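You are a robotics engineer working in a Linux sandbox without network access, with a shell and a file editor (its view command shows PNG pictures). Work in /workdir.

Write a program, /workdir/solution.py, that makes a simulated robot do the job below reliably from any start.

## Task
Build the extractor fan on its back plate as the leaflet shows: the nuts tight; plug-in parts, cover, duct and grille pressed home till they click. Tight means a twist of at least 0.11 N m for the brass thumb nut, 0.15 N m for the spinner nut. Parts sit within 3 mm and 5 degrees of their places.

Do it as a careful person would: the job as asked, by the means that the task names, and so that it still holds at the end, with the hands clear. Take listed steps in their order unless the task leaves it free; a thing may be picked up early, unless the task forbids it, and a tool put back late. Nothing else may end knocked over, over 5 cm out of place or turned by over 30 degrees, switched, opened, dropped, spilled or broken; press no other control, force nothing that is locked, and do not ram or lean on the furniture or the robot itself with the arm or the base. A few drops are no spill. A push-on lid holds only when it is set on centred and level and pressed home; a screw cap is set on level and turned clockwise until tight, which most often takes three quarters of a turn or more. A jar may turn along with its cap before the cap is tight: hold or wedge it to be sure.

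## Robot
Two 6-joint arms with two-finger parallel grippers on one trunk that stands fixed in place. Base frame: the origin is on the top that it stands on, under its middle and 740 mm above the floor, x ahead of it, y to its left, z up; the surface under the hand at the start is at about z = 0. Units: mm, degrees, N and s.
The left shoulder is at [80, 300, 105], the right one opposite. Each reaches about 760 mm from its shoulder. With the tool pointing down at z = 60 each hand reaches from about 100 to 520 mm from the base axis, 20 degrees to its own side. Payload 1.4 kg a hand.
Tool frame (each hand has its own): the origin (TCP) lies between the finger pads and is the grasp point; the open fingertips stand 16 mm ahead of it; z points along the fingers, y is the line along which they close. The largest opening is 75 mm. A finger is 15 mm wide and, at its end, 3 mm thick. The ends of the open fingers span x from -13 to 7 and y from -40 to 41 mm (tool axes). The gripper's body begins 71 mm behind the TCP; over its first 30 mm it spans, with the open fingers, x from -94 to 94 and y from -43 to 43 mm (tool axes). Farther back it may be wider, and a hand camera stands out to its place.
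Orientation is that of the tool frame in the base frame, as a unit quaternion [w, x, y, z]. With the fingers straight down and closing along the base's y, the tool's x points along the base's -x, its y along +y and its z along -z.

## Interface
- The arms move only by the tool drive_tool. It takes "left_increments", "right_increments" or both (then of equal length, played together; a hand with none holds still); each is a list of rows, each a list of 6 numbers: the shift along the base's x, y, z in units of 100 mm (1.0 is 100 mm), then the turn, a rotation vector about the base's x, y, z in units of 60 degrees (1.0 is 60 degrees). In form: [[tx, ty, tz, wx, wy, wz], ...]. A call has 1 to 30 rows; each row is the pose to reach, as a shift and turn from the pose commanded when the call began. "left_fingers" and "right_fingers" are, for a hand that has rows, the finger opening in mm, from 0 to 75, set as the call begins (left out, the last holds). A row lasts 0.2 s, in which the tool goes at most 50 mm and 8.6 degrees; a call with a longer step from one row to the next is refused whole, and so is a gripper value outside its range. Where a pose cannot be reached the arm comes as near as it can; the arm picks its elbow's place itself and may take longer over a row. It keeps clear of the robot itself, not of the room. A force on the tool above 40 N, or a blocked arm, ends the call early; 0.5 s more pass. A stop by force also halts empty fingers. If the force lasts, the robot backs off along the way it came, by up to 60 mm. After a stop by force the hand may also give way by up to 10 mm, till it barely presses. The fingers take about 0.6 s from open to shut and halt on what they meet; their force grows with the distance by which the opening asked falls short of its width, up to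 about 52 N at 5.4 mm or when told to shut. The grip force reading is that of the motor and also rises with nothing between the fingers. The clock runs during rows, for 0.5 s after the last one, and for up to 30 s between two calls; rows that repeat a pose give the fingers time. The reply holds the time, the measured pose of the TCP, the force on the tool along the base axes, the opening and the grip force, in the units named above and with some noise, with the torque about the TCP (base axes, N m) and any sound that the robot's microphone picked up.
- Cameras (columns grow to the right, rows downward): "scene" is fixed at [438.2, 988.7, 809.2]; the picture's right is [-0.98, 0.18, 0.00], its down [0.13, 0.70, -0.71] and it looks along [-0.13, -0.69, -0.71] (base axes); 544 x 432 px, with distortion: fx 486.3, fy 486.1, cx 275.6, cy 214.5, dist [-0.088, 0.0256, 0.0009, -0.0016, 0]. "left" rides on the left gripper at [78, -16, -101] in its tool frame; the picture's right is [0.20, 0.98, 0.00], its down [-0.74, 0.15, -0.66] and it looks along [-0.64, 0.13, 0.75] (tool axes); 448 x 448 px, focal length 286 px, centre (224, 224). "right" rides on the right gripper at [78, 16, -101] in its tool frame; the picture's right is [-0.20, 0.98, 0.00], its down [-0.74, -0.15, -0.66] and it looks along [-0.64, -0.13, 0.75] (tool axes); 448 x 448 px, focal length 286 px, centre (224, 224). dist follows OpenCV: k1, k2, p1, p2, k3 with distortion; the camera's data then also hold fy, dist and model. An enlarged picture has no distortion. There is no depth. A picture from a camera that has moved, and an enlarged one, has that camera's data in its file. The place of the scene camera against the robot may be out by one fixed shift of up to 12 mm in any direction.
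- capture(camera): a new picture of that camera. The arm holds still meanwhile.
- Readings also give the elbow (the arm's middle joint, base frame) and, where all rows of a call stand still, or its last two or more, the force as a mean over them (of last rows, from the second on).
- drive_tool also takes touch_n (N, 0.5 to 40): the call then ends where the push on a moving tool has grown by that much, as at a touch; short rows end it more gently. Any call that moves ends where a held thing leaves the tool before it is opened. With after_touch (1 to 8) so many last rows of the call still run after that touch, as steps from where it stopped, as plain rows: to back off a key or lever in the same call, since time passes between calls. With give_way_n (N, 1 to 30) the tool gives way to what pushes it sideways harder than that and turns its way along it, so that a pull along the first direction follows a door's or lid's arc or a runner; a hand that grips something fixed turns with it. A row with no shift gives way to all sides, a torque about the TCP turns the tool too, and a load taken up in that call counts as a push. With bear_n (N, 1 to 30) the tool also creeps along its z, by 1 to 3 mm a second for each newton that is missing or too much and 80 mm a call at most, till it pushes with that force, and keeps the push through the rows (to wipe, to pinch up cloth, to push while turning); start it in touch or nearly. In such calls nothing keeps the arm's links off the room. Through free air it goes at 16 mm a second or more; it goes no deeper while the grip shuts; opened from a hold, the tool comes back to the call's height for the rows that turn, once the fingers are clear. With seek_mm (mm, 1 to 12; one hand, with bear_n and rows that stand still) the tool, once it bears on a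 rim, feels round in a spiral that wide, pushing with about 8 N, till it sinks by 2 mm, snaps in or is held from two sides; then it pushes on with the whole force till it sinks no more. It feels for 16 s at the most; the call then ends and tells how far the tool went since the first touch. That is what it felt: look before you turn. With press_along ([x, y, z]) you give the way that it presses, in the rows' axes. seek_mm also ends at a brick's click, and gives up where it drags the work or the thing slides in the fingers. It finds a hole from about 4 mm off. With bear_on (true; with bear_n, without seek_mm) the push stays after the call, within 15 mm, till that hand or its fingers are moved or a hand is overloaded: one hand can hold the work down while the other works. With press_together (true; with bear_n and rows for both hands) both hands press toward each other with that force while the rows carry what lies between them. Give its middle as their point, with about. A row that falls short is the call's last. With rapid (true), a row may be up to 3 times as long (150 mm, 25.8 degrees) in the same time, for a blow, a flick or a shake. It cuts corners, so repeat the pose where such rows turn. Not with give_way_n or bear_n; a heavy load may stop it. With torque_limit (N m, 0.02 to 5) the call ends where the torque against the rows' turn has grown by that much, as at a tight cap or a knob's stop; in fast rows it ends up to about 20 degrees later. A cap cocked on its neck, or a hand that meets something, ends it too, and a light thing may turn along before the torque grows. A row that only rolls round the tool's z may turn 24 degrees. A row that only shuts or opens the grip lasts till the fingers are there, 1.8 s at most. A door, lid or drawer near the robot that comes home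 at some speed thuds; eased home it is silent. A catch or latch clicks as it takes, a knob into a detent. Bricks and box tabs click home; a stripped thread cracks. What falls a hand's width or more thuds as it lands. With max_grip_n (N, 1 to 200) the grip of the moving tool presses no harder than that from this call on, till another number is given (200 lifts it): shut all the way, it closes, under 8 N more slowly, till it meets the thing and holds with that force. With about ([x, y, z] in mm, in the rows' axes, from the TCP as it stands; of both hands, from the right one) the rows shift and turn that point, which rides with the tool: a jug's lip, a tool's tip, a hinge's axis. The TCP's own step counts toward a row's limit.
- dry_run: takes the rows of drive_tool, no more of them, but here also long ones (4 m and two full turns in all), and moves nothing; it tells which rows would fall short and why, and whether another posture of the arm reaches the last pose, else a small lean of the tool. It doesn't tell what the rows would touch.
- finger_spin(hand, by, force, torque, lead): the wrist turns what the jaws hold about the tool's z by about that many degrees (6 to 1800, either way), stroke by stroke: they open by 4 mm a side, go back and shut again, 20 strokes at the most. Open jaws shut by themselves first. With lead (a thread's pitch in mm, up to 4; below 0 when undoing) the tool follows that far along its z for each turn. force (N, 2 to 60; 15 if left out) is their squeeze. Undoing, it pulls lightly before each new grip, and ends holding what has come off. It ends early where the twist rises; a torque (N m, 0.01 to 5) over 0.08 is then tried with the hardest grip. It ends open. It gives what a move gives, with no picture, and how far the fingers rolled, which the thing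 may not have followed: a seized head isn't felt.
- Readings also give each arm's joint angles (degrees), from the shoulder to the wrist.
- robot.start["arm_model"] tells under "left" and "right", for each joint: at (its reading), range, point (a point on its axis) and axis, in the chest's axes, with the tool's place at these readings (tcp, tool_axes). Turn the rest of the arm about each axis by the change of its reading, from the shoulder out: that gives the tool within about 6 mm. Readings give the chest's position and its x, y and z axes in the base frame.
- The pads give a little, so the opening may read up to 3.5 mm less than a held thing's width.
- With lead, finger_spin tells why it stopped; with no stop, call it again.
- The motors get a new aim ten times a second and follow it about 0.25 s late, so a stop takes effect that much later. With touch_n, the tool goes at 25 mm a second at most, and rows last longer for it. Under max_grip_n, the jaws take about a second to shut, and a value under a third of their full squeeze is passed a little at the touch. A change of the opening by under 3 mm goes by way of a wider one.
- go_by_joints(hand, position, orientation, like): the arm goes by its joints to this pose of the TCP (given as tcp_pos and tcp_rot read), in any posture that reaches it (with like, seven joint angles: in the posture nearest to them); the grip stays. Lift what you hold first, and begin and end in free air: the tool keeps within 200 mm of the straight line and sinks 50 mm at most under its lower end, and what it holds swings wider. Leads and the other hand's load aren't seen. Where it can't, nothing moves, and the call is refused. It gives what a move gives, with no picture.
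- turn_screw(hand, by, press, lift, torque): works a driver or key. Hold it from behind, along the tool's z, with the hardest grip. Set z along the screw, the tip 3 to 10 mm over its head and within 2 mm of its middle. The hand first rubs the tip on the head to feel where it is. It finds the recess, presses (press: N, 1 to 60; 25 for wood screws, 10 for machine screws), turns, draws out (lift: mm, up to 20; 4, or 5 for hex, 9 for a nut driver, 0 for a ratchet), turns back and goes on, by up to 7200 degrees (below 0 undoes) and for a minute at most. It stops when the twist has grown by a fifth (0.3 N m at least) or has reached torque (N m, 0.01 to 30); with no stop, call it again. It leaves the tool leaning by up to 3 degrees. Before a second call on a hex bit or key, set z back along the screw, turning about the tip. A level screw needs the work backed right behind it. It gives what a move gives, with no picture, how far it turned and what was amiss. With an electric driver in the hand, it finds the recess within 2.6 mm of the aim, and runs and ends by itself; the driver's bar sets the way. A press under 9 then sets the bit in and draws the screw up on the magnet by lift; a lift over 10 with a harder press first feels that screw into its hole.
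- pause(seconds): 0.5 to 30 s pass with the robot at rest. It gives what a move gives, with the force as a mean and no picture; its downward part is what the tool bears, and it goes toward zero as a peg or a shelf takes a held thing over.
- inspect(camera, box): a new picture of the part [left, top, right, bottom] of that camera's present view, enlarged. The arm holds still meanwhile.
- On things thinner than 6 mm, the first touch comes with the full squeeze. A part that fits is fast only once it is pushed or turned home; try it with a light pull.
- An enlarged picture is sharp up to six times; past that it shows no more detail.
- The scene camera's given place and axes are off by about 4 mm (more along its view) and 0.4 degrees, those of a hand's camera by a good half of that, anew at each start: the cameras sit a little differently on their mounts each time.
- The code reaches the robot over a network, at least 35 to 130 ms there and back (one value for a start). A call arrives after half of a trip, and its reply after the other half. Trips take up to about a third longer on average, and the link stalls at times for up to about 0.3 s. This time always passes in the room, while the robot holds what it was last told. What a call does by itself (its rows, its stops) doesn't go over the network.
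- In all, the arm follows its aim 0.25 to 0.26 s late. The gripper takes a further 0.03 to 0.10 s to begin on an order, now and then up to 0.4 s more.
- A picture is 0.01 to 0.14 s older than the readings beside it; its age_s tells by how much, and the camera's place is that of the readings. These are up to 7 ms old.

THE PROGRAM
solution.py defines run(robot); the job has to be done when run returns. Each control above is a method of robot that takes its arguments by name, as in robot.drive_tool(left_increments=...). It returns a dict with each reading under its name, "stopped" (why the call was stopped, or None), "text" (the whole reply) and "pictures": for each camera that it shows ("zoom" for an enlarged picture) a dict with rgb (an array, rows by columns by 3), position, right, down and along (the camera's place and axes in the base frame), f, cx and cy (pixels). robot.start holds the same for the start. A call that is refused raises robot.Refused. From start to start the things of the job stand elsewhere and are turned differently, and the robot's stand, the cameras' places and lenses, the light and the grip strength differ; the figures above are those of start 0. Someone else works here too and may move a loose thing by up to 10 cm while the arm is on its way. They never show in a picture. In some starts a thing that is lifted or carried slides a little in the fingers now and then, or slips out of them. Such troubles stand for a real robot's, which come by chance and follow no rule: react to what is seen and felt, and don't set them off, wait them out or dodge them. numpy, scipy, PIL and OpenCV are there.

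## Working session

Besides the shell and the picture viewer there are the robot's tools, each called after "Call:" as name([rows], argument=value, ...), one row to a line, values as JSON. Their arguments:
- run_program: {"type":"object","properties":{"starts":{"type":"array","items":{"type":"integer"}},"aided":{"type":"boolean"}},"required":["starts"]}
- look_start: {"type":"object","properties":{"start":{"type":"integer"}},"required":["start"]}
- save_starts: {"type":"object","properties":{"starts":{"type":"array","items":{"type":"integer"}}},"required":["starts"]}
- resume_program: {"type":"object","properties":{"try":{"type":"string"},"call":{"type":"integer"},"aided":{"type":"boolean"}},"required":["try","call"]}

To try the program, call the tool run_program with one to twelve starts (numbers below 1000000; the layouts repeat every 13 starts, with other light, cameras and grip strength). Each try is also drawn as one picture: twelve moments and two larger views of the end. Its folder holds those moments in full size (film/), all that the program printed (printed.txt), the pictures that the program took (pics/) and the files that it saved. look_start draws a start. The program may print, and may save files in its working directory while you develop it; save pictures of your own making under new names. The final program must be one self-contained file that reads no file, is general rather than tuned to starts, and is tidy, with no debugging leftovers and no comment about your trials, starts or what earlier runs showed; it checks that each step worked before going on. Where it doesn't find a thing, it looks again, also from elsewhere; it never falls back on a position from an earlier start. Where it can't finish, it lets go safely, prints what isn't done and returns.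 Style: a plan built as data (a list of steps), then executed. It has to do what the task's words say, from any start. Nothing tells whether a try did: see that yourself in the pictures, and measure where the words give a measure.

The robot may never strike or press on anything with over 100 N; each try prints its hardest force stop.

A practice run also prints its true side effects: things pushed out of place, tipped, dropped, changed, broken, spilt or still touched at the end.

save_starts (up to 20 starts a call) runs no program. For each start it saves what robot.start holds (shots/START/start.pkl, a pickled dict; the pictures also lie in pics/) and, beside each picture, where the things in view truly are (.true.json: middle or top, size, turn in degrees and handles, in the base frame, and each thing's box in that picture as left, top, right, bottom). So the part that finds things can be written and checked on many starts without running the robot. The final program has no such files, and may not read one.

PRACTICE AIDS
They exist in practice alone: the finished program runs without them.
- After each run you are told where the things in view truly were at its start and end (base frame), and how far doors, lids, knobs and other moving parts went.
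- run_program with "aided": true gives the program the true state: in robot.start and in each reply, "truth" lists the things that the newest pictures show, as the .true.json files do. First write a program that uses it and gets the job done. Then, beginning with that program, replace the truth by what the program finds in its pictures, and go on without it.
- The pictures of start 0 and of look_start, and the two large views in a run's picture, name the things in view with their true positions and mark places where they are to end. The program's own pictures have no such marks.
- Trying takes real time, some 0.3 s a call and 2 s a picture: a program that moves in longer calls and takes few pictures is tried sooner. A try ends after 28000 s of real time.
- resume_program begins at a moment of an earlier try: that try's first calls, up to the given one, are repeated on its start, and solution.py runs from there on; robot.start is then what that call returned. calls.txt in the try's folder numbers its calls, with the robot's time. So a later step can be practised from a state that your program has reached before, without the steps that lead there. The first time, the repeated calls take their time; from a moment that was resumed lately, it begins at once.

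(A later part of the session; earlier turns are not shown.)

```bash
cd /workdir; wc -l src/*.py; cat src/e_arm.py
```

```text
   113 src/a_geometry.py
   187 src/b_solids.py
    97 src/c_models.py
   217 src/d_vision.py
   284 src/e_arm.py
    77 src/f_gauge.py
   112 src/g_room.py
   126 src/h_grips.py
   113 src/i_bench.py
   353 src/j_survey.py
   205 src/k_handling.py
   333 src/l_fitting.py
    29 src/m_plan.py
  2246 total


# ---------------------------------------------------------------------------------------------- arms

LIMITS = np.array([[-148, 173], [-88, 118], [20, 175], [-88, 88], [2, 178], [-118, 118]], float)
UPPER_ARM, FOREARM, FOREARM_ANGLE, WRIST_DROP = 264.0, np.hypot(245, 60), np.degrees(np.arctan2(245, 60)), 74.0
WRIST_TO_TCP = np.array([44.0, 0.0, 166.26])
PARKED = np.array([-10.0, -12, 105, 80, 90, 0])
WIDE_F, WIDE_SIZE = 286.0, 448
MOUNTS = {"left": twist([78.18, -16.14, -99.42, -34.37, -27.98, 74.69]),
          "right": twist([78.18, 16.12, -99.92, -29.53, -36.18, 96.82])}

# Friction leaves each joint this far short of its aim. A pulse, a one-row jerk of the aim, moves it by
# PULSE_GAIN times what the pulse has beyond PULSE_START (backward, forward).
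FRICTION = np.array([0.45, 1.1, 0.75, 0.7, 0.65, 0.5])
STIFFNESS = np.array([80, 80, 80, 10, 10, 10]) * 1000 * np.radians(1)  # N mm for a degree of lag
PULSE_START = np.array([[0.65, 0.65], [2.2, 2.0], [1.55, 1.07], [1.1, 1.1], [1.0, 1.0], [0.9, 0.9]])
PULSE_GAIN = np.array([0.3, 0.55, 0.55, 0.36, 0.38, 0.38])

# What readings leave out: the joints' offsets, the sag of joints 2 to 5 under weight, the shift and lean of the
# arm's foot, and a twist of the camera's mount.
FLAW_MEAN = np.r_[0, 0, 0, 0, 0, 0, 0.45, 1.0, 2.4, 4.5, 0, 0, 0, 0, -0.7, 0, 0, 0, 0, 0, 0]
FLAW_SPREAD = np.r_[0.4, 0.5, 0.7, 3, 1, 2, 0.15, 0.4, 1.2, 2, 15, 5, 3, 0.8, 0.8, 2, 2, 2, 0.15, 0.15, 0.15]


def upright(degrees):
    """The direction in the arm's plane, as (outward, upward), that leans by so much from the vertical."""
    a = np.radians(degrees)
    return np.array([np.sin(a), np.cos(a)])


def room_of(q):
    """How far each joint is from its limits; a nearly straight elbow has little reach to give."""
    return np.minimum((q - LIMITS[:, 0]) / (1, 1, 5, 1, 1, 1), LIMITS[:, 1] - q)


def legal(q):
    return np.clip(q, LIMITS[:, 0] + 0.3, LIMITS[:, 1] - 0.3)


class Chain:
    """The geometry of one arm with its flaws: where the hand truly is at given readings of the joints."""

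    def __init__(self, name, flaws=0 * FLAW_MEAN):
        self.name, self.flaws = name, flaws
        self.side = 1 if name == "left" else -1
        self.foot = twist(np.r_[flaws[10:15], 0] + (60, 300 * self.side, 0, 0, 0, 0))
        self.base = self.foot[:3, 3]
        self.mount = MOUNTS[name] @ twist(flaws[15:])

    def bones(self, q):
        """Shoulder, elbow, wrist joint and wrist middle in the arm's plane, and the hand's turn against that plane."""
        pitch = q[1] + q[2] + q[3] - 180
        points = np.cumsum([(20, 105), UPPER_ARM * upright(q[1]), FOREARM * upright(q[1] + q[2] - 90 + FOREARM_ANGLE),
                            -WRIST_DROP * upright(pitch)], 0)
        return points, turn(Y * pitch) @ turn(X * self.side * (q[4] - 90)) @ turn(Z * self.side * q[5]) @ DOWN

    def slack(self, q):
        """By how much the joints truly stand beyond their readings."""
        points, R = self.bones(q)
        shoulder, elbow, joint, middle = points[:, 0]
        hand = middle + 60 * R[0, 2]
        loads = [0, elbow + 1.3 * joint + 0.9 * hand - 3.2 * shoulder, 1.3 * joint + 0.9 * hand - 2.2 * elbow,
                 0.9 * hand + 0.4 * middle - 1.3 * joint, -54 * self.side * R[1, 2], 0]
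        return self.flaws[:6] + np.r_[0, self.flaws[6:10], 0] * loads / 1000

    def skeleton(self, q):
        """The true points of the joints, and the true pose of the tool."""
        q = q + self.slack(q)
        points, R = self.bones(q)
        swing = self.foot[:3, :3] @ turn(-Z * self.side * q[0])
        points = self.base + points @ swing[:, ::2].T
        return points, pose(points[-1] + swing @ R @ WRIST_TO_TCP, swing @ R)

    def tool(self, q):
        return self.skeleton(q)[1]

    def camera(self, q):
        return self.tool(q) @ self.mount

    def jacobian(self, q, point=np.zeros(3)):
        """The shift and turn of a point of the tool for one degree of each joint."""
        here = self.tool(q) @ pose(point)
        return np.stack([gap(here, self.tool(q + 0.01 * d) @ pose(point)) * 100 for d in np.eye(6)], 1)

    def solve(self, T, margin=2.0):
        """The joint readings that bring the tool to T, or None if they would come within margin of a limit."""
        T = inverse(self.foot) @ T
        middle = T[:3, 3] - T[:3, :3] @ WRIST_TO_TCP
        azimuth = np.degrees(np.arctan2(middle[1], middle[0]))
        M = turn(-Z * azimuth) @ T[:3, :3] @ DOWN
        pitch, lean, roll = np.degrees([np.arctan2(M[0, 2], M[2, 2]), -np.arcsin(np.clip(M[1, 2], -1, 1)),
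                                        np.arctan2(M[1, 0], M[1, 1])])
        span = np.array([norm(middle[:2]) - 20, middle[2] - 105]) + WRIST_DROP * upright(pitch)
        length = norm(span)
        if not 40 < length < UPPER_ARM + FOREARM:
            return None
        direction = np.degrees(np.arctan2(*span))
        upper, fore = (np.degrees(np.arccos((length ** 2 + a * a - b * b) / (2 * a * length)))
                       for a, b in ((UPPER_ARM, FOREARM), (FOREARM, UPPER_ARM)))
        q2, q3 = direction - upper, upper + fore + 90 - FOREARM_ANGLE
        true = np.array([-self.side * azimuth, q2, q3, pitch + 180 - q2 - q3, 90 + self.side * lean, self.side * roll])
        q = true - self.slack(true - self.slack(true - self.flaws[:6]))
        return q if room_of(q).min() > margin else None


class Arm:
    """Moves one arm by joint angles, and makes up for the friction in its joints."""

    def __init__(self, robot, name):
        self.robot, self.name = robot, name
        self.ideal, self.chain = Chain(name), Chain(name, FLAW_MEAN)
        self.pulse_start = PULSE_START.copy()
        self.held = self.hold = None
        self.sounds = []
        self.note(robot.start)
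        self.home = self.aim = self.sent = self.q
        self.aim_known = False

    def note(self, reply):
        """Takes in the readings; the finer reading of the tool's place sharpens those of the joints."""
        self.reply = reply
        q = np.delete(reply[f"{self.name}_joint angles"], 2)
        J = self.ideal.jacobian(q)[:3]
        miss = np.array(reply[f"{self.name}_tcp_pos"]) - self.ideal.tool(q)[:3, 3]
        self.q = q + J.T @ np.linalg.solve(J @ J.T + 4 * np.eye(3), miss)
        self.opening = reply[f"{self.name}_grip_width"]
        for line in reply["text"].splitlines():
            if line.startswith("heard"):
                self.sounds += re.findall("snap|click|pop", line)
        return reply

    @property
    def latched(self):
        """Whether a catch has been heard to take, and none to let go since."""
        return self.sounds[-1:] in (["snap"], ["click"])

    @property
    def tool(self):
        return self.chain.tool(self.q)

    @property
    def camera(self):
        return self.chain.camera(self.q)

    def picture(self, box=None):
        if box is None:
            return View(self.robot.capture(camera=self.name)["pictures"][self.name])
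        return View(self.robot.inspect(camera=self.name, box=box)["pictures"]["zoom"])

    def sag(self, q):
        """How far the weight of the held part bends the joints."""
        return self.strain(self.held.kind.weight * Z, self.held.body().middle, q) if self.held else 0

    def drive(self, aims, fingers=None, **options):
        """Plays joint aims as rows, with more rows where a step is too long. Gives the reason of an early stop, or None."""
        corners, orders = [self.sent] + [legal(q + self.sag(q)) for q in aims], []
        for a, b in zip(corners, corners[1:]):
            step = gap(self.ideal.tool(a), self.ideal.tool(b)) / (3 if options.get("rapid") else 1)
            orders += list(np.linspace(a, b, int(max(norm(step[:3]) / 48, norm(step[3:]) / 8.3)) + 2)[1:])
        if fingers is not None:
            options[f"{self.name}_fingers"] = float(np.clip(fingers, 0, 75))
        for first in range(0, len(orders), 30):
            origin = self.ideal.tool(self.sent)
            rows = [gap(origin, self.ideal.tool(q)) / np.repeat([100, 60], 3) for q in orders[first:first + 30]]
            reply = self.note(self.robot.drive_tool(**{f"{self.name}_increments": np.round(rows, 6).tolist()}, **options))
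            if reply["stopped"]:
                self.lose_aim()
                return reply["stopped"]
            self.sent = orders[first + len(rows) - 1]
            self.aim = self.sent - self.sag(self.sent)
            if "out of reach" in reply["text"]:
                self.lose_aim()
                self.anchor()
        return None

    def lose_aim(self):
        self.aim, self.sent, self.aim_known = self.q, self.q, False

    def anchor(self):
        """Makes the aim known again after a call that changed it by itself."""
        if not self.aim_known:
            q = legal(self.q)
            T = self.ideal.tool(q)
            with suppress(self.robot.Refused):
                self.note(self.robot.go_by_joints(
                    hand=self.name, position=T[:3, 3].tolist(), like=np.insert(q, 2, 0).tolist(),
                    orientation=np.roll(Rotation.from_matrix(T[:3, :3]).as_quat(), 1).tolist()))
                self.aim, self.sent, self.aim_known = q, q, True

    def rows_along(self, path, speed, spin=5.0):
        """Aims that follow a path of joint angles, easing in and out, by at most speed mm and spin degrees a row."""
        path = np.array(path)
        poses = [self.ideal.tool(q) for q in path]
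        steps = np.array([gap(A, B) for A, B in zip(poses, poses[1:])])
        effort = np.maximum(norm(steps[:, :3]) / speed, norm(steps[:, 3:]) / min(spin, speed / 3))
        effort = np.r_[0, np.cumsum(np.maximum(effort, abs(np.diff(path, axis=0)).max(1) / (spin + 2)) + 1e-9)]
        count = int(effort[-1] + 3.2)
        ramp = np.minimum(np.arange(count) + 0.7, count - np.arange(count) - 0.5).clip(0, 2.5)
        times = np.r_[0, np.cumsum(ramp)] / ramp.sum() * effort[-1]
        aims = np.stack([np.interp(times, effort, joint) for joint in path.T], 1)
        lead = FRICTION * np.clip(np.diff(aims, axis=0) / 0.02, -1, 1)
        return list(aims[1:] + lead)

    def follow(self, path, speed=36.0, **options):
        rows = self.rows_along([self.q, *path], speed)
        return self.drive(rows + [rows[-1]] * 2 + [path[-1]], **options)

    def pulse(self, step):
        """Moves the joints by a small step, and learns how hard a pulse each one needs."""
        before, joints, way = self.q, np.arange(6), (step > 0).astype(int)
        size = self.pulse_start[joints, way] + np.minimum(abs(step) / PULSE_GAIN, 2.2)
        self.drive([before + np.sign(step) * size, before + np.clip(step, -0.8, 0.8)])
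        short = (np.minimum(abs(step), 2.2 * PULSE_GAIN) - np.sign(step) * (self.q - before)) * (step != 0)
        self.pulse_start[joints, way] += 0.4 * np.clip(short / PULSE_GAIN, -0.6, 0.6)
        self.pulse_start = np.clip(self.pulse_start, 0.5 * PULSE_START, 1.5 * PULSE_START)

    def line(self, goal):
        """Joint angles along the straight way of the tool to a goal, or None if a part of it is out of reach."""
        start = self.tool
        step = gap(start, goal)
        shares = np.linspace(0, 1, int(max(norm(step[:3]) / 6, norm(step[3:]) / 4)) + 2)[1:]
        path = [self.chain.solve(between(start, goal, share), -1.0) for share in shares]
        return None if any(q is None for q in path) else path

    def trim(self, goal, point, within, lean=0.6, turn_within=0.3, above=0.0):
        """Brings a point of the tool to where it is at the goal pose, by pulses.

        The shoulder joint, which moves the tool up and down, is left short so that the point stays about `above`
        mm higher. The wrist does the fine work. Gives the angle of the shoulder at which the goal is reached.
        """
        J = self.chain.jacobian(self.q, point)
        weights = np.array([20, 20, 20, 1, 1, 0.5 / turn_within])
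        errors = []
        for _ in range(14):
            error = gap(self.tool @ pose(point), goal @ pose(point))
            errors.append(norm(error[:3] + above * Z))
            for joints in ([1, 3, 4, 5], [0, 1, 3, 4, 5], [1, 2, 3, 4, 5], [0, 1, 2, 3, 4, 5]):
                step = np.zeros(6)
                step[joints] = np.linalg.lstsq(J[:, joints] * weights[:, None], error * weights, rcond=None)[0]
                if norm((error - J @ step)[3:5]) < lean and room_of(self.q + step).min() > 0.8:
                    break
            shoulder = self.q[1] + step[1]
            step[1] += above / J[2, 1]
            sideways = norm(J[:2].T) * abs(step)
            needed = (sideways > 0.6 * within) | (abs(step) > [9, 9, 9, 9, 9, turn_within])
            needed[1] = abs(step[1] * J[2, 1]) > max(1.0, 0.45 * above)
            if not needed[[1, 5]].any() and norm(J[:2] @ (step * (np.arange(6) != 1))) < within or not needed.any():
                break
            if len(errors) > 4 and min(errors[-4:]) > max(2.5, 0.8 * errors[-5]):
                break
            self.pulse(step * needed)
        return shoulder

    def lower(self, shoulder):
        """Goes the last few mm by the shoulder joint alone, while friction holds the others where they are."""
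        only = np.eye(6)[1]
        step = shoulder - self.q[1]
        if abs(step) > 1.0:
            lead = 0.55 * np.sign(step) * FRICTION[1]
            self.drive([self.q + only * (share * step + lead) for share in (0.4, 0.7, 0.9, 1, 1)] + [self.q + only * step])
        else:
            self.pulse(only * step)

    def strain(self, force, point, q=None):
        """How far beyond the joints their aims must lie for a point of the tool to push with a force."""
        return np.degrees(self.chain.jacobian(self.q if q is None else q, point)[:3].T @ force) / STIFFNESS

    def push(self, goal, force, point, rows=8):
        """Goes for some joint angles while the push of a point of the tool grows to a force."""
        strain = self.strain(force, point)
        step = goal - self.q + strain + FRICTION * np.clip((goal - self.q + strain) / 0.3, -1, 1)
        shares = np.r_[np.linspace(0, 1, rows + 1)[1:], 1, 1]
        return self.drive([self.aim + share * (self.q + step - self.aim) for share in shares])

    def relax(self):
        """Takes the strain out of the joints."""
        self.drive([self.aim + share * (self.q - self.aim) for share in (0.3, 0.6, 0.85, 1)])

    def rest(self, seconds):
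        self.note(self.robot.pause(seconds=seconds))

    def grip(self, opening, rows=3, **options):
        return self.drive([self.aim] * rows, fingers=opening, **options)
```

```bash
cd /workdir; cat src/g_room.py src/h_grips.py
```

```text
# ---------------------------------------------------------------------------------------------- free space

TRAVEL_HEIGHT, TRAVEL_MARGIN = 105.0, 25.0
ARM_GUARD = 20.0  # The robot will not bring its arms nearer to each other than this.


def arm_balls(chain, q):
    """Balls (x, y, z, radius) that cover the arm behind the hand: the camera and wrist first, the upper arm last."""
    (shoulder, elbow, joint, middle), T = chain.skeleton(q)
    aside = -16 * chain.side
    hand = carry(T, [(84, aside, -108), (50, aside, -118), (18, aside, -122), (-44, 0, -120)])
    links = [a + (b - a) * share for a, b in ((joint, elbow), (elbow, shoulder)) for share in (0, 0.2, 0.4, 0.6, 0.8)]
    return np.c_[np.vstack([hand, middle, links]), [22, 16, 16, 48, 42, 42, 36, 36, 36, 42, 50, 42, 38, 38, 42]]


def distance_to(bodies, points, radii=0.0, limit=40.0):
    """The least distance, up to limit, between some balls and some bodies."""
    radii = np.broadcast_to(radii, len(points))
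    low, high = points.min(0) - radii.max(), points.max(0) + radii.max()
    for body in bodies:
        model, middle = body.model, body.middle
        if norm(middle - np.clip(middle, low, high)) < model.reach + limit:
            own = (points - body.T[:3, 3]) @ body.T[:3, :3]
            to_box = norm(own - np.clip(own, model.low, model.high))
            near = to_box - radii < limit
            if near.any():
                apart = model.distance(own[near])
                limit = min(limit, (np.where(to_box[near] > 0, np.maximum(apart, to_box[near]), apart) - radii[near]).min())
    return limit


@dataclass
class Space:
    """What one arm must keep clear of, with its fingers at some opening and a load (a body in the tool's frame)."""
    arm: Arm
    bodies: list
    other_arm: np.ndarray
    opening: float
    load: Body = None

    def points(self, T):
        cloud = hand_model(round(self.opening)).cloud
        return carry(T, cloud if self.load is None else np.vstack([cloud, carry(self.load.T, self.load.model.cloud)]))

    def measure(self, q):
        """The clearance from all things, the height of the hand's or the load's lowest point, and the tool's place."""
        T, balls = self.arm.chain.tool(q), arm_balls(self.arm.chain, q)
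        points = self.points(T)
        behind_fingers = np.flatnonzero(hand_model(round(self.opening)).cloud[:, 2] < -40)
        clear = min(distance_to(self.bodies, points), distance_to(self.bodies, balls[:10, :3], balls[:10, 3]),
                    (balls[:10, 2] - balls[:10, 3]).min() - 4, points[behind_fingers, 2].min() - 4)
        coarse = np.c_[points[::12], np.full(len(points[::12]), 8.0)]
        for one, other in ((np.vstack([coarse, balls]), self.other_arm), (np.vstack([coarse, balls[:4]]), balls[11:])):
            clear = min(clear, (norm(one[:, None, :3] - other[:, :3]) - one[:, 3:] - other[:, 3]).min())
        return clear, points[:, 2].min(), T[:3, 3]

    def free(self, q, margin=TRAVEL_MARGIN, height=TRAVEL_MARGIN):
        if q is None:
            return False
        clear, low, _ = self.measure(q)
        return clear >= margin and low >= height

    def raised(self, q, height, reach=np.inf):
        """Joint angles that lift everything held to the height, drawn in to reach, with as little tilt as will do."""
        T = self.arm.chain.tool(q)
        out = (T[:3, 3] - T[:3, :3] @ WRIST_TO_TCP - self.arm.chain.base) * (1, 1, 0)
        T = shifted(T, -unit(out) * max(0, norm(out) - reach))
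        for tilt in range(0, 61, 6):
            tilted = pose(T[:3, 3], turn(np.cross(unit(out), Z) * tilt) @ T[:3, :3])
            lifted = self.arm.chain.solve(shifted(tilted, Z * max(0, height - self.points(tilted)[:, 2].min())))
            if lifted is not None:
                return lifted
        return q

    def detours(self, start, goal):
        """Corners through which a path may run, the plainest first."""
        def drawn_back(q):
            further = self.arm.chain.solve(self.arm.chain.tool(q) @ pose(-45 * Z))
            return [q] if further is None else [q, further]

        yield []
        for height, reach in ((120, np.inf), (160, np.inf), (130, 330), (220, np.inf), (190, 270), (300, 330)):
            for leave, come in product(drawn_back(start), drawn_back(goal)):
                first, last = self.raised(leave, height, reach), self.raised(come, height, reach)
                for middle in ([], [np.r_[first[:4], last[4:]]], [np.r_[last[:4], first[4:]]]):
                    yield [leave, first, *middle, last, come]
                yield [leave, self.raised(leave, 120), first, last, self.raised(come, 120), come]

    def route(self, start, goal):
        """A path of joint angles that runs high and clear of everything, with less margin if need be; or None."""
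        ends, known = [self.measure(q) for q in (start, goal)], {}

        def leeway(q):
            """The share of the wanted clearance that a posture has; less is wanted near the two ends."""
            key = q.round(2).tobytes()
            if key not in known:
                clear, low, at = self.measure(q)
                wanted = min(TRAVEL_MARGIN, *(c - 3 + 0.12 * norm(at - p) for c, _, p in ends))
                high = min(TRAVEL_HEIGHT, *(h - 12 + 0.6 * norm((at - p)[:2]) for _, h, p in ends))
                known[key] = (low >= high) * (1.0 if clear >= wanted else clear / max(wanted, 3))
            return known[key]

        for share in (1.0, 0.7, 0.45):
            for via in self.detours(start, goal):
                corners = [start, *via, goal]
                path = [q for a, b in zip(corners, corners[1:]) if a is not b
                        for q in np.linspace(a, b, int(abs(b - a).max() / 3) + 2)[1:]]
                if all(leeway(q) >= share for q in path[::4] + path):
                    return path or [goal]
        return None


# ---------------------------------------------------------------------------------------------- grips

@dataclass
class Hold:
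    """A place to grip a part: where the fingertips' middle goes, the way they close (an azimuth) and the width.

    Fingers that come askew by some degrees turn the part by so much as they shut. A curved wall settles in the
    middle of the pads, which lies some mm `aside` of their tips.
    """
    at: tuple
    azimuth: float
    width: float
    cost: float = 0.0
    skew: float = 0.0
    aside: float = 0.0


def all_round(height, width):
    return [Hold((0, 0, height), azimuth, width) for azimuth in range(0, 360, 12)]


def across_box(height, along_x, along_y):
    """Holds on opposite faces of a box; those that come askew are for where the arm cannot reach otherwise."""
    return [Hold((0, 0, height + 5 * bool(skew)), azimuth, along_y if azimuth % 180 else along_x, abs(skew), skew)
            for azimuth in range(0, 360, 90) for skew in (0, -15, 15, -30, 30) if azimuth % 180 or abs(skew) < 30]


@dataclass(eq=False)
class Kind:
    """A kind of part, with its weight in N. It looks the same after a turn by `period` degrees (0: any turn)."""
    name: str
    count: int
    weight: float
    period: float
    hues: tuple
    holds: list

    @property
    def model(self):
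        return MODELS[self.name]

    @cached_property
    def bulk(self):
        """The side of a square that is about as large as the part looks."""
        grid = np.mgrid[-120:120:1.0, -120:120:1.0].reshape(2, -1).T
        eye = 3000 * unit(np.array([1.0, 0.5, 1.6]))
        rays = unit(grid @ np.linalg.svd(eye[None])[2][1:] - eye)
        return np.sqrt((cast([Body(self.model, np.eye(4))], eye, rays)[2] >= 0).sum())


KINDS = {kind.name: kind for kind in (
    Kind("grommet", 3, 0.0, 0, ("black", "grey"), all_round(2.5, 16)),
    Kind("motor", 1, 1.5, 120, ("black", "grey", "wood"), all_round(18, 42)),
    Kind("thumb nut", 3, 0.2, 0, ("yellow", "wood"), all_round(13, 17)),
    Kind("damp sensor", 1, 0.1, 180, ("black", "grey"), across_box(12, 20, 18)),
    Kind("timer", 1, 0.1, 180, ("red",), across_box(14, 28, 16)),
    Kind("capacitor", 1, 0.1, 0, ("yellow", "wood"), all_round(15, 18)),
    Kind("cover", 1, 0.5, 180, ("grey",), [Hold((0, y, 33 if skew else 20), azimuth, 44, abs(y) / 3 + abs(skew), skew)
                                           for y, azimuth, skew in product(range(-48, 49, 12), (0, 180), (0, -12, 12, -24, 24))]),
    Kind("impeller", 1, 0.4, 60, ("blue",), all_round(19.5, 38.5)),
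    Kind("spinner nut", 1, 0.1, 0, ("grey",), all_round(3, 26)),
    Kind("duct", 1, 1.2, 0, ("grey",), [Hold(61 * heading(azimuth) + 64 * Z, azimuth + flip, 3, aside=-5)
                                        for azimuth in range(0, 360, 12) for flip in (0, 180)]),
    Kind("grille", 1, 0.5, 0, ("grey",), all_round(12.5, 34.5)))}


@dataclass(eq=False)
class Part:
    """A part and its pose: in the base frame when loose, the tool's when held, and the plate's when fitted."""
    kind: Kind
    T: np.ndarray
    merit: float = 0.0

    def body(self, frame=np.eye(4), unsure=False):
        return Body(self.kind.model, frame @ self.T, unsure)


def backed(T, by):
    return T @ pose((0, 0, -by))


@dataclass(eq=False)
class Grip:
    """The tool's pose in a part's frame, and how far back along the fingers its approach begins."""
    kind: Kind
    T: np.ndarray
    tilt: float
    width: float
    back: float
    cost: float
    askew: np.ndarray

    @property
    def opening(self):
        return round(np.clip(self.width + 16 + abs(yaw_of(self.askew)), 32, 75))

    def on(self, T, back=0.0):
        """The pose of the open hand at a part that stands at T, or so far back along the fingers."""
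        return backed(T @ self.askew @ self.T, back)

    @cached_property
    def fits(self):
        """Whether the open hand is clear of the part itself."""
        hand, T = hand_model(self.opening), self.on(np.eye(4))
        return min(self.kind.model.distance(carry(T, hand.cloud)).min(),
                   hand.distance(carry(inverse(T), self.kind.model.cloud)).min()) > 1.2


TILTS = (0, 8, -8, 15, -15, 24, -24, 31, -31, 38, -38, 44, -44, 50, -50, -56, -62)


@lru_cache(None)
def grips_of(kind):
    """The grips of a kind of part, the upright ones first. A grip is tilted about the line along which it closes."""
    grips = []
    for hold in kind.holds:
        for tilt in TILTS:
            R = turn(Z * (hold.azimuth - 90)) @ turn(Y * tilt) @ DOWN
            tcp = np.array(hold.at, float) - R @ (hold.aside, 0, TIP - 4)
            tcp[2] += hold.at[2] - min((tcp + R @ (x, 0, TIP))[2] for x in (FINGER[0][1], 7))
            back = min(kind.model.high[2] - hold.at[2] + 15, 38) / -R[2, 2]
            askew = pose(hold.at, turn(Z * hold.skew)) @ inverse(pose(hold.at))
            grips.append(Grip(kind, pose(tcp, R), tilt, hold.width, back, abs(tilt) + hold.cost, askew))
    return sorted(grips, key=lambda grip: grip.cost)
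```

```bash
cd /workdir; cat src/i_bench.py src/k_handling.py
```

```text
# ---------------------------------------------------------------------------------------------- bench

# Where the leaflet, and where any part, may stand as long as it has not been found.
FAR_SIDE = Body(Model([block((365, 1000), (-800, 800), (0, 300), GREY, step=99)]), np.eye(4))
LOW_AIR = Body(Model([block((-300, 1000), (-800, 800), (0, 95), GREY, step=99)]), np.eye(4))
CELLS = np.array([(x, y, 10.0) for x in range(-30, 781, 30) for y in range(-480, 721, 30)])


def around(point, spread):
    """A weight for each cell that falls off with the distance from a point."""
    return np.exp(-0.5 * (norm((CELLS - point)[:, :2]) / spread) ** 2)


class Trouble(Exception):
    """A step did not work out, and may be tried afresh."""


class Stuck(Exception):
    """The job cannot go on."""


class Bench:
    """What is known of the table and the things on it, and the moves between them."""

    def __init__(self, robot):
        self.robot = robot
        self.arms = self.left, self.right = Arm(robot, "left"), Arm(robot, "right")
        self.gauge = Gauge(self.arms)
        self.plate = self.work = self.leaflet = None
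        self.loose, self.fitted = [], []
        self.unknown, self.unseen = [FAR_SIDE, LOW_AIR], np.ones(len(CELLS))

    def fixtures(self):
        bodies = [Body(MAST, np.eye(4), True)] + [Body(ARM_FOOT, pose(arm.ideal.base), True) for arm in self.arms]
        return bodies + ([] if self.leaflet is None else [Body(LEAFLET, self.leaflet, True)])

    def assembly(self, unsure=False):
        if self.plate is None:
            return []
        return [Body(PLATE, self.plate, unsure)] + [part.body(self.plate, unsure) for part in self.fitted]

    def scenery(self, but=(), unsure=False):
        return self.fixtures() + self.assembly(unsure) + [part.body(unsure=unsure) for part in self.loose if part not in but]

    def other(self, arm):
        return self.right if arm is self.left else self.left

    def space(self, arm, opening=None, but=(), loaded=True):
        other = self.other(arm)
        return Space(arm, self.scenery(but) + self.unknown, arm_balls(other.chain, other.q) + (0, 0, 0, ARM_GUARD),
                     arm.opening if opening is None else opening, arm.held.body() if loaded and arm.held else None)

    def way(self, arm, goal, fingers=0):
        """A clear path to some joint angles, by way of the parked posture if need be; or None."""
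        space = self.space(arm, max(arm.opening, fingers))
        path = space.route(arm.q, goal)
        if path is None:
            legs = space.route(arm.q, PARKED), space.route(PARKED, goal)
            path = None if None in legs else legs[0] + legs[1]
        return path

    def check_hold(self, arm):
        """Makes sure that the held part is still between the fingers."""
        if arm.held and arm.opening < 1.2:
            name, arm.held = arm.held.kind.name, None
            self.unseen = np.maximum(self.unseen, 3 * around(arm.tool[:3, 3], 80))
            raise Trouble(f"the {name} has slipped out of the fingers")

    def check_move(self, arm, stopped):
        if stopped:
            arm.rest(1.0)
        self.check_hold(arm)
        if stopped:
            raise Trouble(f"the {arm.name} arm was stopped: {stopped}")

    def travel(self, arm, goal, fingers=None):
        """Moves an arm through free air to some joint angles."""
        path = None if goal is None else self.way(arm, goal, fingers or 0)
        if path is None:
            raise Trouble(f"the {arm.name} arm has no clear way")
        arm.anchor()
        self.check_move(arm, arm.follow(path, fingers=fingers))

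    def slide(self, arm, goal, speed=12.0):
        """Moves the tool straight to a pose."""
        path = arm.line(goal)
        if path is None:
            raise Trouble(f"the {arm.name} arm cannot reach")
        self.check_move(arm, arm.follow(path, speed))

    def back_off(self, arm):
        """Lifts a hand till it is clear of everything."""
        arm.anchor()
        for _ in range(3):
            path = arm.line(shifted(arm.tool, 25 * Z)) or arm.line(backed(arm.tool, 25))
            if path and not self.space(arm).free(arm.q, 8, 10):
                self.check_move(arm, arm.follow(path, 8.0))

    def close_view(self, arm, points, least=75):
        """An enlarged picture of some points."""
        pixels = WIDE_F * (lambda p: p[:, :2] / np.maximum(p[:, 2:], 1))(carry(inverse(arm.camera), points)) + WIDE_SIZE / 2
        side = np.clip(np.ptp(pixels, axis=0).max() + 24, least, WIDE_SIZE)
        corner = np.clip((pixels.min(0) + pixels.max(0) - side) / 2, 0, WIDE_SIZE - side)
        return arm.picture([int(v) for v in (*corner, *(corner.astype(int) + int(side)))])

    def hand(self, arm):
        return Body(hand_model(round(arm.opening)), arm.tool, unsure=True)

    def park(self, arm):
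        if abs(PARKED - arm.q).max() > 5:
            self.travel(arm, PARKED)


# ---------------------------------------------------------------------------------------------- handling

# Ways in which a part may have slid or swung between the fingers.
SLIPS = [twist(np.array([x, 0, z, 0, swing, 0.0])) for x, z, swing in
         ((0, 0, 0), (0, 5, 0), (0, -4, 0), (5, 0, 0), (-5, 0, 0), (0, 0, 10), (0, 0, -10), (0, 10, 0), (0, 15, 0))]
POOR = 0.35  # A model that matches a picture less well than this is not where the thing is.


def limit_cost(q):
    """Grows as joints come near their limits."""
    return np.maximum(0, 10 - room_of(q)).sum() + abs(q[5]) / 25


def way_cost(space, poses, least):
    """The cost of passing through some poses of the tool; infinite if one is out of reach or has too little room."""
    joints = [space.arm.chain.solve(T, 3.0) for T in poses]
    if any(q is None for q in joints):
        return np.inf
    clear = np.inf
    for q in joints:
        clear = min(clear, space.measure(q)[0])
        if clear < least:
            return np.inf
    return max(limit_cost(q) for q in joints) + 40 / (clear + 1)


class Handler(Surveyor):
    """Picks parts up and puts them down."""

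    def __init__(self, robot):
        super().__init__(robot)
        self.failed_grips = []

    def grip_cost(self, arm, part, grip, but=(), least=3.0):
        poses = [grip.on(part.T, grip.back * share) for share in (0, 0.5, 1)]
        alike = sum(hand is arm and norm(gap(T, poses[0])) < 25 for hand, T in self.failed_grips)
        return grip.cost + 20 * alike + way_cost(self.space(arm, grip.opening, [part, *but], False), poses, least)

    def choose_grip(self, arm, part, onward=lambda grip: 0.0, but=()):
        """The best grip on a loose part, or None; onward tells the cost of what is to follow with a grip."""
        options, least = [], np.inf
        for grip in grips_of(part.kind):
            if grip.cost >= least:
                break
            if arm.chain.solve(grip.on(part.T)) is not None and grip.fits and grip.cost + onward(grip) < least:
                options.append((onward(grip) + self.grip_cost(arm, part, grip, but), grip))
                least = min(least, options[-1][0])
        for cost, grip in sorted(options, key=lambda option: option[0])[:3]:
            space = replace(self.space(arm, grip.opening, [part, *but]), load=Body(part.kind.model, inverse(grip.T)))
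            if cost < np.inf and space.route(arm.chain.solve(grip.on(part.T, grip.back)), PARKED):
                return grip
        return None

    def choose_hand(self, part, but=()):
        """The arm that grips a part best, and its grip."""
        options = [(arm, self.choose_grip(arm, part, but=but)) for arm in self.arms]
        return min((option for option in options if option[1]), key=lambda option: option[1].cost, default=(None, None))

    def fit_held(self, arm, view, others, prior, spans, start=None):
        """Fits the held part to a picture. Gives its pose in the tool's frame, and the match."""
        tool, T = arm.tool, arm.held.T if start is None else start
        result = fit([view], arm.camera, [Body(arm.held.kind.model, tool @ T)], [self.hand(arm)] + others,
                     tool @ pose(T[:3, 3]), prior, spans)
        return inverse(tool) @ result.move @ tool @ T, result.match

    def watch_held(self, arm, view, others):
        """Follows the held part if it has slid or swung between the fingers. Gives how well it matches the picture."""
        self.check_hold(arm)
        held = arm.held
        match = self.fit_held(arm, view, others, [0.01] * 6, [0.8])[1]
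        if match < 0.7 * held.merit:
            fits = [self.fit_held(arm, view, others, [4, 1, 4, 0.5, 8, 0.5], [4, 2.5, 1.5, 1, 0.6], slip @ held.T)
                    for slip in SLIPS]
            T, better = max(fits, key=lambda option: option[1])
            if better > max(0.7 * held.merit, match + 0.2):
                held.T, held.merit, match = T, better, better
        return match

    def held_view(self, arm):
        corners = arm.held.kind.model.corners
        return self.close_view(arm, carry(arm.tool @ arm.held.T, np.vstack([corners - 5, corners + 5])))

    def doubt(self, part, spread):
        """Takes note that a loose part may be anywhere within about so many mm."""
        part.merit, self.unseen = LIKELY, np.maximum(self.unseen, 3 * around(part.T[:3, 3], spread))

    def reach_for(self, arm, part, grip):
        """Brings the open hand before a loose part and measures it from there. Gives its pose."""
        name, planned = part.kind.name, grip.on(part.T)
        self.travel(arm, arm.chain.solve(grip.on(part.T, grip.back), 1.0), grip.opening)
        T, result = self.measure_loose(arm, part, 14)
        there = result.match > SURE
        if there:
            part.T, part.merit = standing(*T[:2, 3], yaw_of(T if part.kind.period else part.T)), 1.0
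        else:
            self.doubt(part, 70)
        self.notice(self.look(arm))
        if not there or part not in self.loose:
            self.failed_grips.append((arm, planned))
            raise Trouble(f"the {name} is not where it was")
        part.merit = 0.7
        if norm(gap(planned, grip.on(part.T))) > 20 or self.grip_cost(arm, part, grip, least=0.5) == np.inf:
            raise Trouble(f"the {name} needs another grip")
        return shifted(part.T, Z * T[2, 3])

    def pick(self, arm, part, grip):
        """Grips a loose part and lifts it clear; one that cannot be made out in the fingers is set back."""
        T = self.reach_for(arm, part, grip)
        self.slide(arm, shifted(grip.on(T), Z * 3))
        arm.lower(arm.trim(grip.on(T), np.array([0, 0, TIP - 4]), 0.6, lean=0.7, turn_within=1.0, above=2.0))
        arm.grip(grip.width + 3, 2)
        arm.grip(0, 4, max_grip_n=200)
        arm.hold, taken_at = grip, arm.tool
        if max(1.2, grip.width - 5) < arm.opening < grip.width + 3:
            arm.held = Part(part.kind, inverse(taken_at) @ T @ grip.askew, 0.8)
            arm.held.T[1, 3] = inverse(grip.T)[1, 3]
            self.loose.remove(part)
            self.slide(arm, backed(taken_at, grip.back))
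            view, others = self.held_view(arm), self.scenery(unsure=True)
            arm.held.T = self.fit_held(arm, view, others, [3, 1.5, 2, 0.7, 1.5, 1.5], [4, 2.5, 1.5, 1, 0.6])[0]
            arm.held.merit = self.watch_held(arm, view, others)
            if arm.held.merit > POOR:
                return
            self.slide(arm, taken_at, 6.0)
            self.loose.append(part)
        self.failed_grips.append((arm, grip.on(part.T)))
        self.doubt(part, 50)
        self.let_go(arm, grip.opening)
        raise Trouble(f"the fingers have no good hold on the {part.kind.name}")

    def let_go(self, arm, opening):
        """Opens the fingers and draws them back."""
        arm.relax()
        arm.held = None
        arm.grip(max(arm.opening, arm.hold.width) + 1, 3)
        arm.grip(opening, 2)
        self.slide(arm, backed(arm.tool, arm.hold.back))

    def free_spots(self, arm, kind):
        """Places for a part on the table, those first that are roomy and handy for this arm and the left one."""
        radius, height = kind.model.high[1:]
        things, assembly, merits, spots = self.scenery(), self.assembly(), {}, []
        for x, y in product(range(100, 601, 20), range(-300, 561, 20)):
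            points = np.array([[x, y, 4.0], [x, y, 20.0]])
            awkward = sum(weight * max(0, abs(norm(points[0] - hand.chain.base) - 320) - 70)
                          for hand, weight in ((self.left, 0.4), (arm, 0.2)))
            if awkward < 100:
                room = min(distance_to(things, points, radius, 70), distance_to(assembly, points, radius + height / 3, 70))
                if room > 15:
                    merits[x, y] = room - awkward
        for x, y in sorted(merits, key=merits.get, reverse=True):
            if all(norm(spot - (x, y)) > 35 for spot in spots):
                spots.append(np.array([x, y]))
        return spots

    def choose_spot(self, arm, suits):
        """The held part as it would stand on the best free spot where it suits."""
        held, grip = arm.held, arm.hold
        space = self.space(arm, grip.opening, loaded=False)
        for spot in self.free_spots(arm, held.kind)[:80]:
            places = [standing(*spot, yaw) for yaw in range(0, 360, 15)]
            costs = [way_cost(space, [backed(T @ inverse(held.T), grip.back * s) for s in (0, 1)], 8.0) for T in places]
            for k in np.argsort(costs)[:4]:
                part = Part(held.kind, places[k], 0.7)
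                if costs[k] < np.inf and suits(part):
                    return part
        raise Trouble(f"there is no free spot for the {held.kind.name}")

    def put_down(self, arm, suits=lambda part: True):
        """Stands the held part on a free spot where it suits."""
        held, grip = arm.held, arm.hold
        part = self.choose_spot(arm, suits)
        self.travel(arm, arm.chain.solve(backed(part.T @ inverse(held.T), grip.back), 1.0))
        self.watch_held(arm, self.held_view(arm), self.scenery(unsure=True))
        self.notice(self.look(arm))
        goal = part.T @ inverse(held.T)
        if way_cost(self.space(arm, grip.opening), [goal], 2.0) == np.inf:
            raise Trouble(f"the spot for the {held.kind.name} will not do")
        self.slide(arm, shifted(goal, Z * 3))
        arm.lower(arm.trim(shifted(goal, -2 * Z), held.T[:3, 3], 3.0, lean=1.0, turn_within=3.0, above=5.0))
        self.check_hold(arm)
        rest = arm.tool @ held.T
        part.T = standing(*rest[:2, 3], yaw_of(rest))
        self.loose.append(part)
        self.let_go(arm, grip.opening)

    def bring_near(self, part, suits, patience=2):
        """Moves a loose part to a free spot where it suits; parts that are in the way of the hand go first."""
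        self.park(self.left)
        arm, grip = self.choose_hand(part)
        if grip is None and patience:
            arm, grip = self.choose_hand(part, but=self.loose)
            for other in [other for other in self.loose if grip and other is not part]:
                if self.grip_cost(arm, part, grip, [rest for rest in self.loose if rest is not other]) == np.inf:
                    self.bring_near(other, lambda moved: norm(moved.T[:2, 3] - part.T[:2, 3]) > 150, patience - 1)
            arm, grip = self.choose_hand(part)
        if grip is None:
            self.doubt(part, 70)
            raise Trouble(f"no hand can grip the {part.kind.name}")
        self.park(self.other(arm))
        self.pick(arm, part, grip)
        self.put_down(arm, suits)
        self.park(self.right)
```

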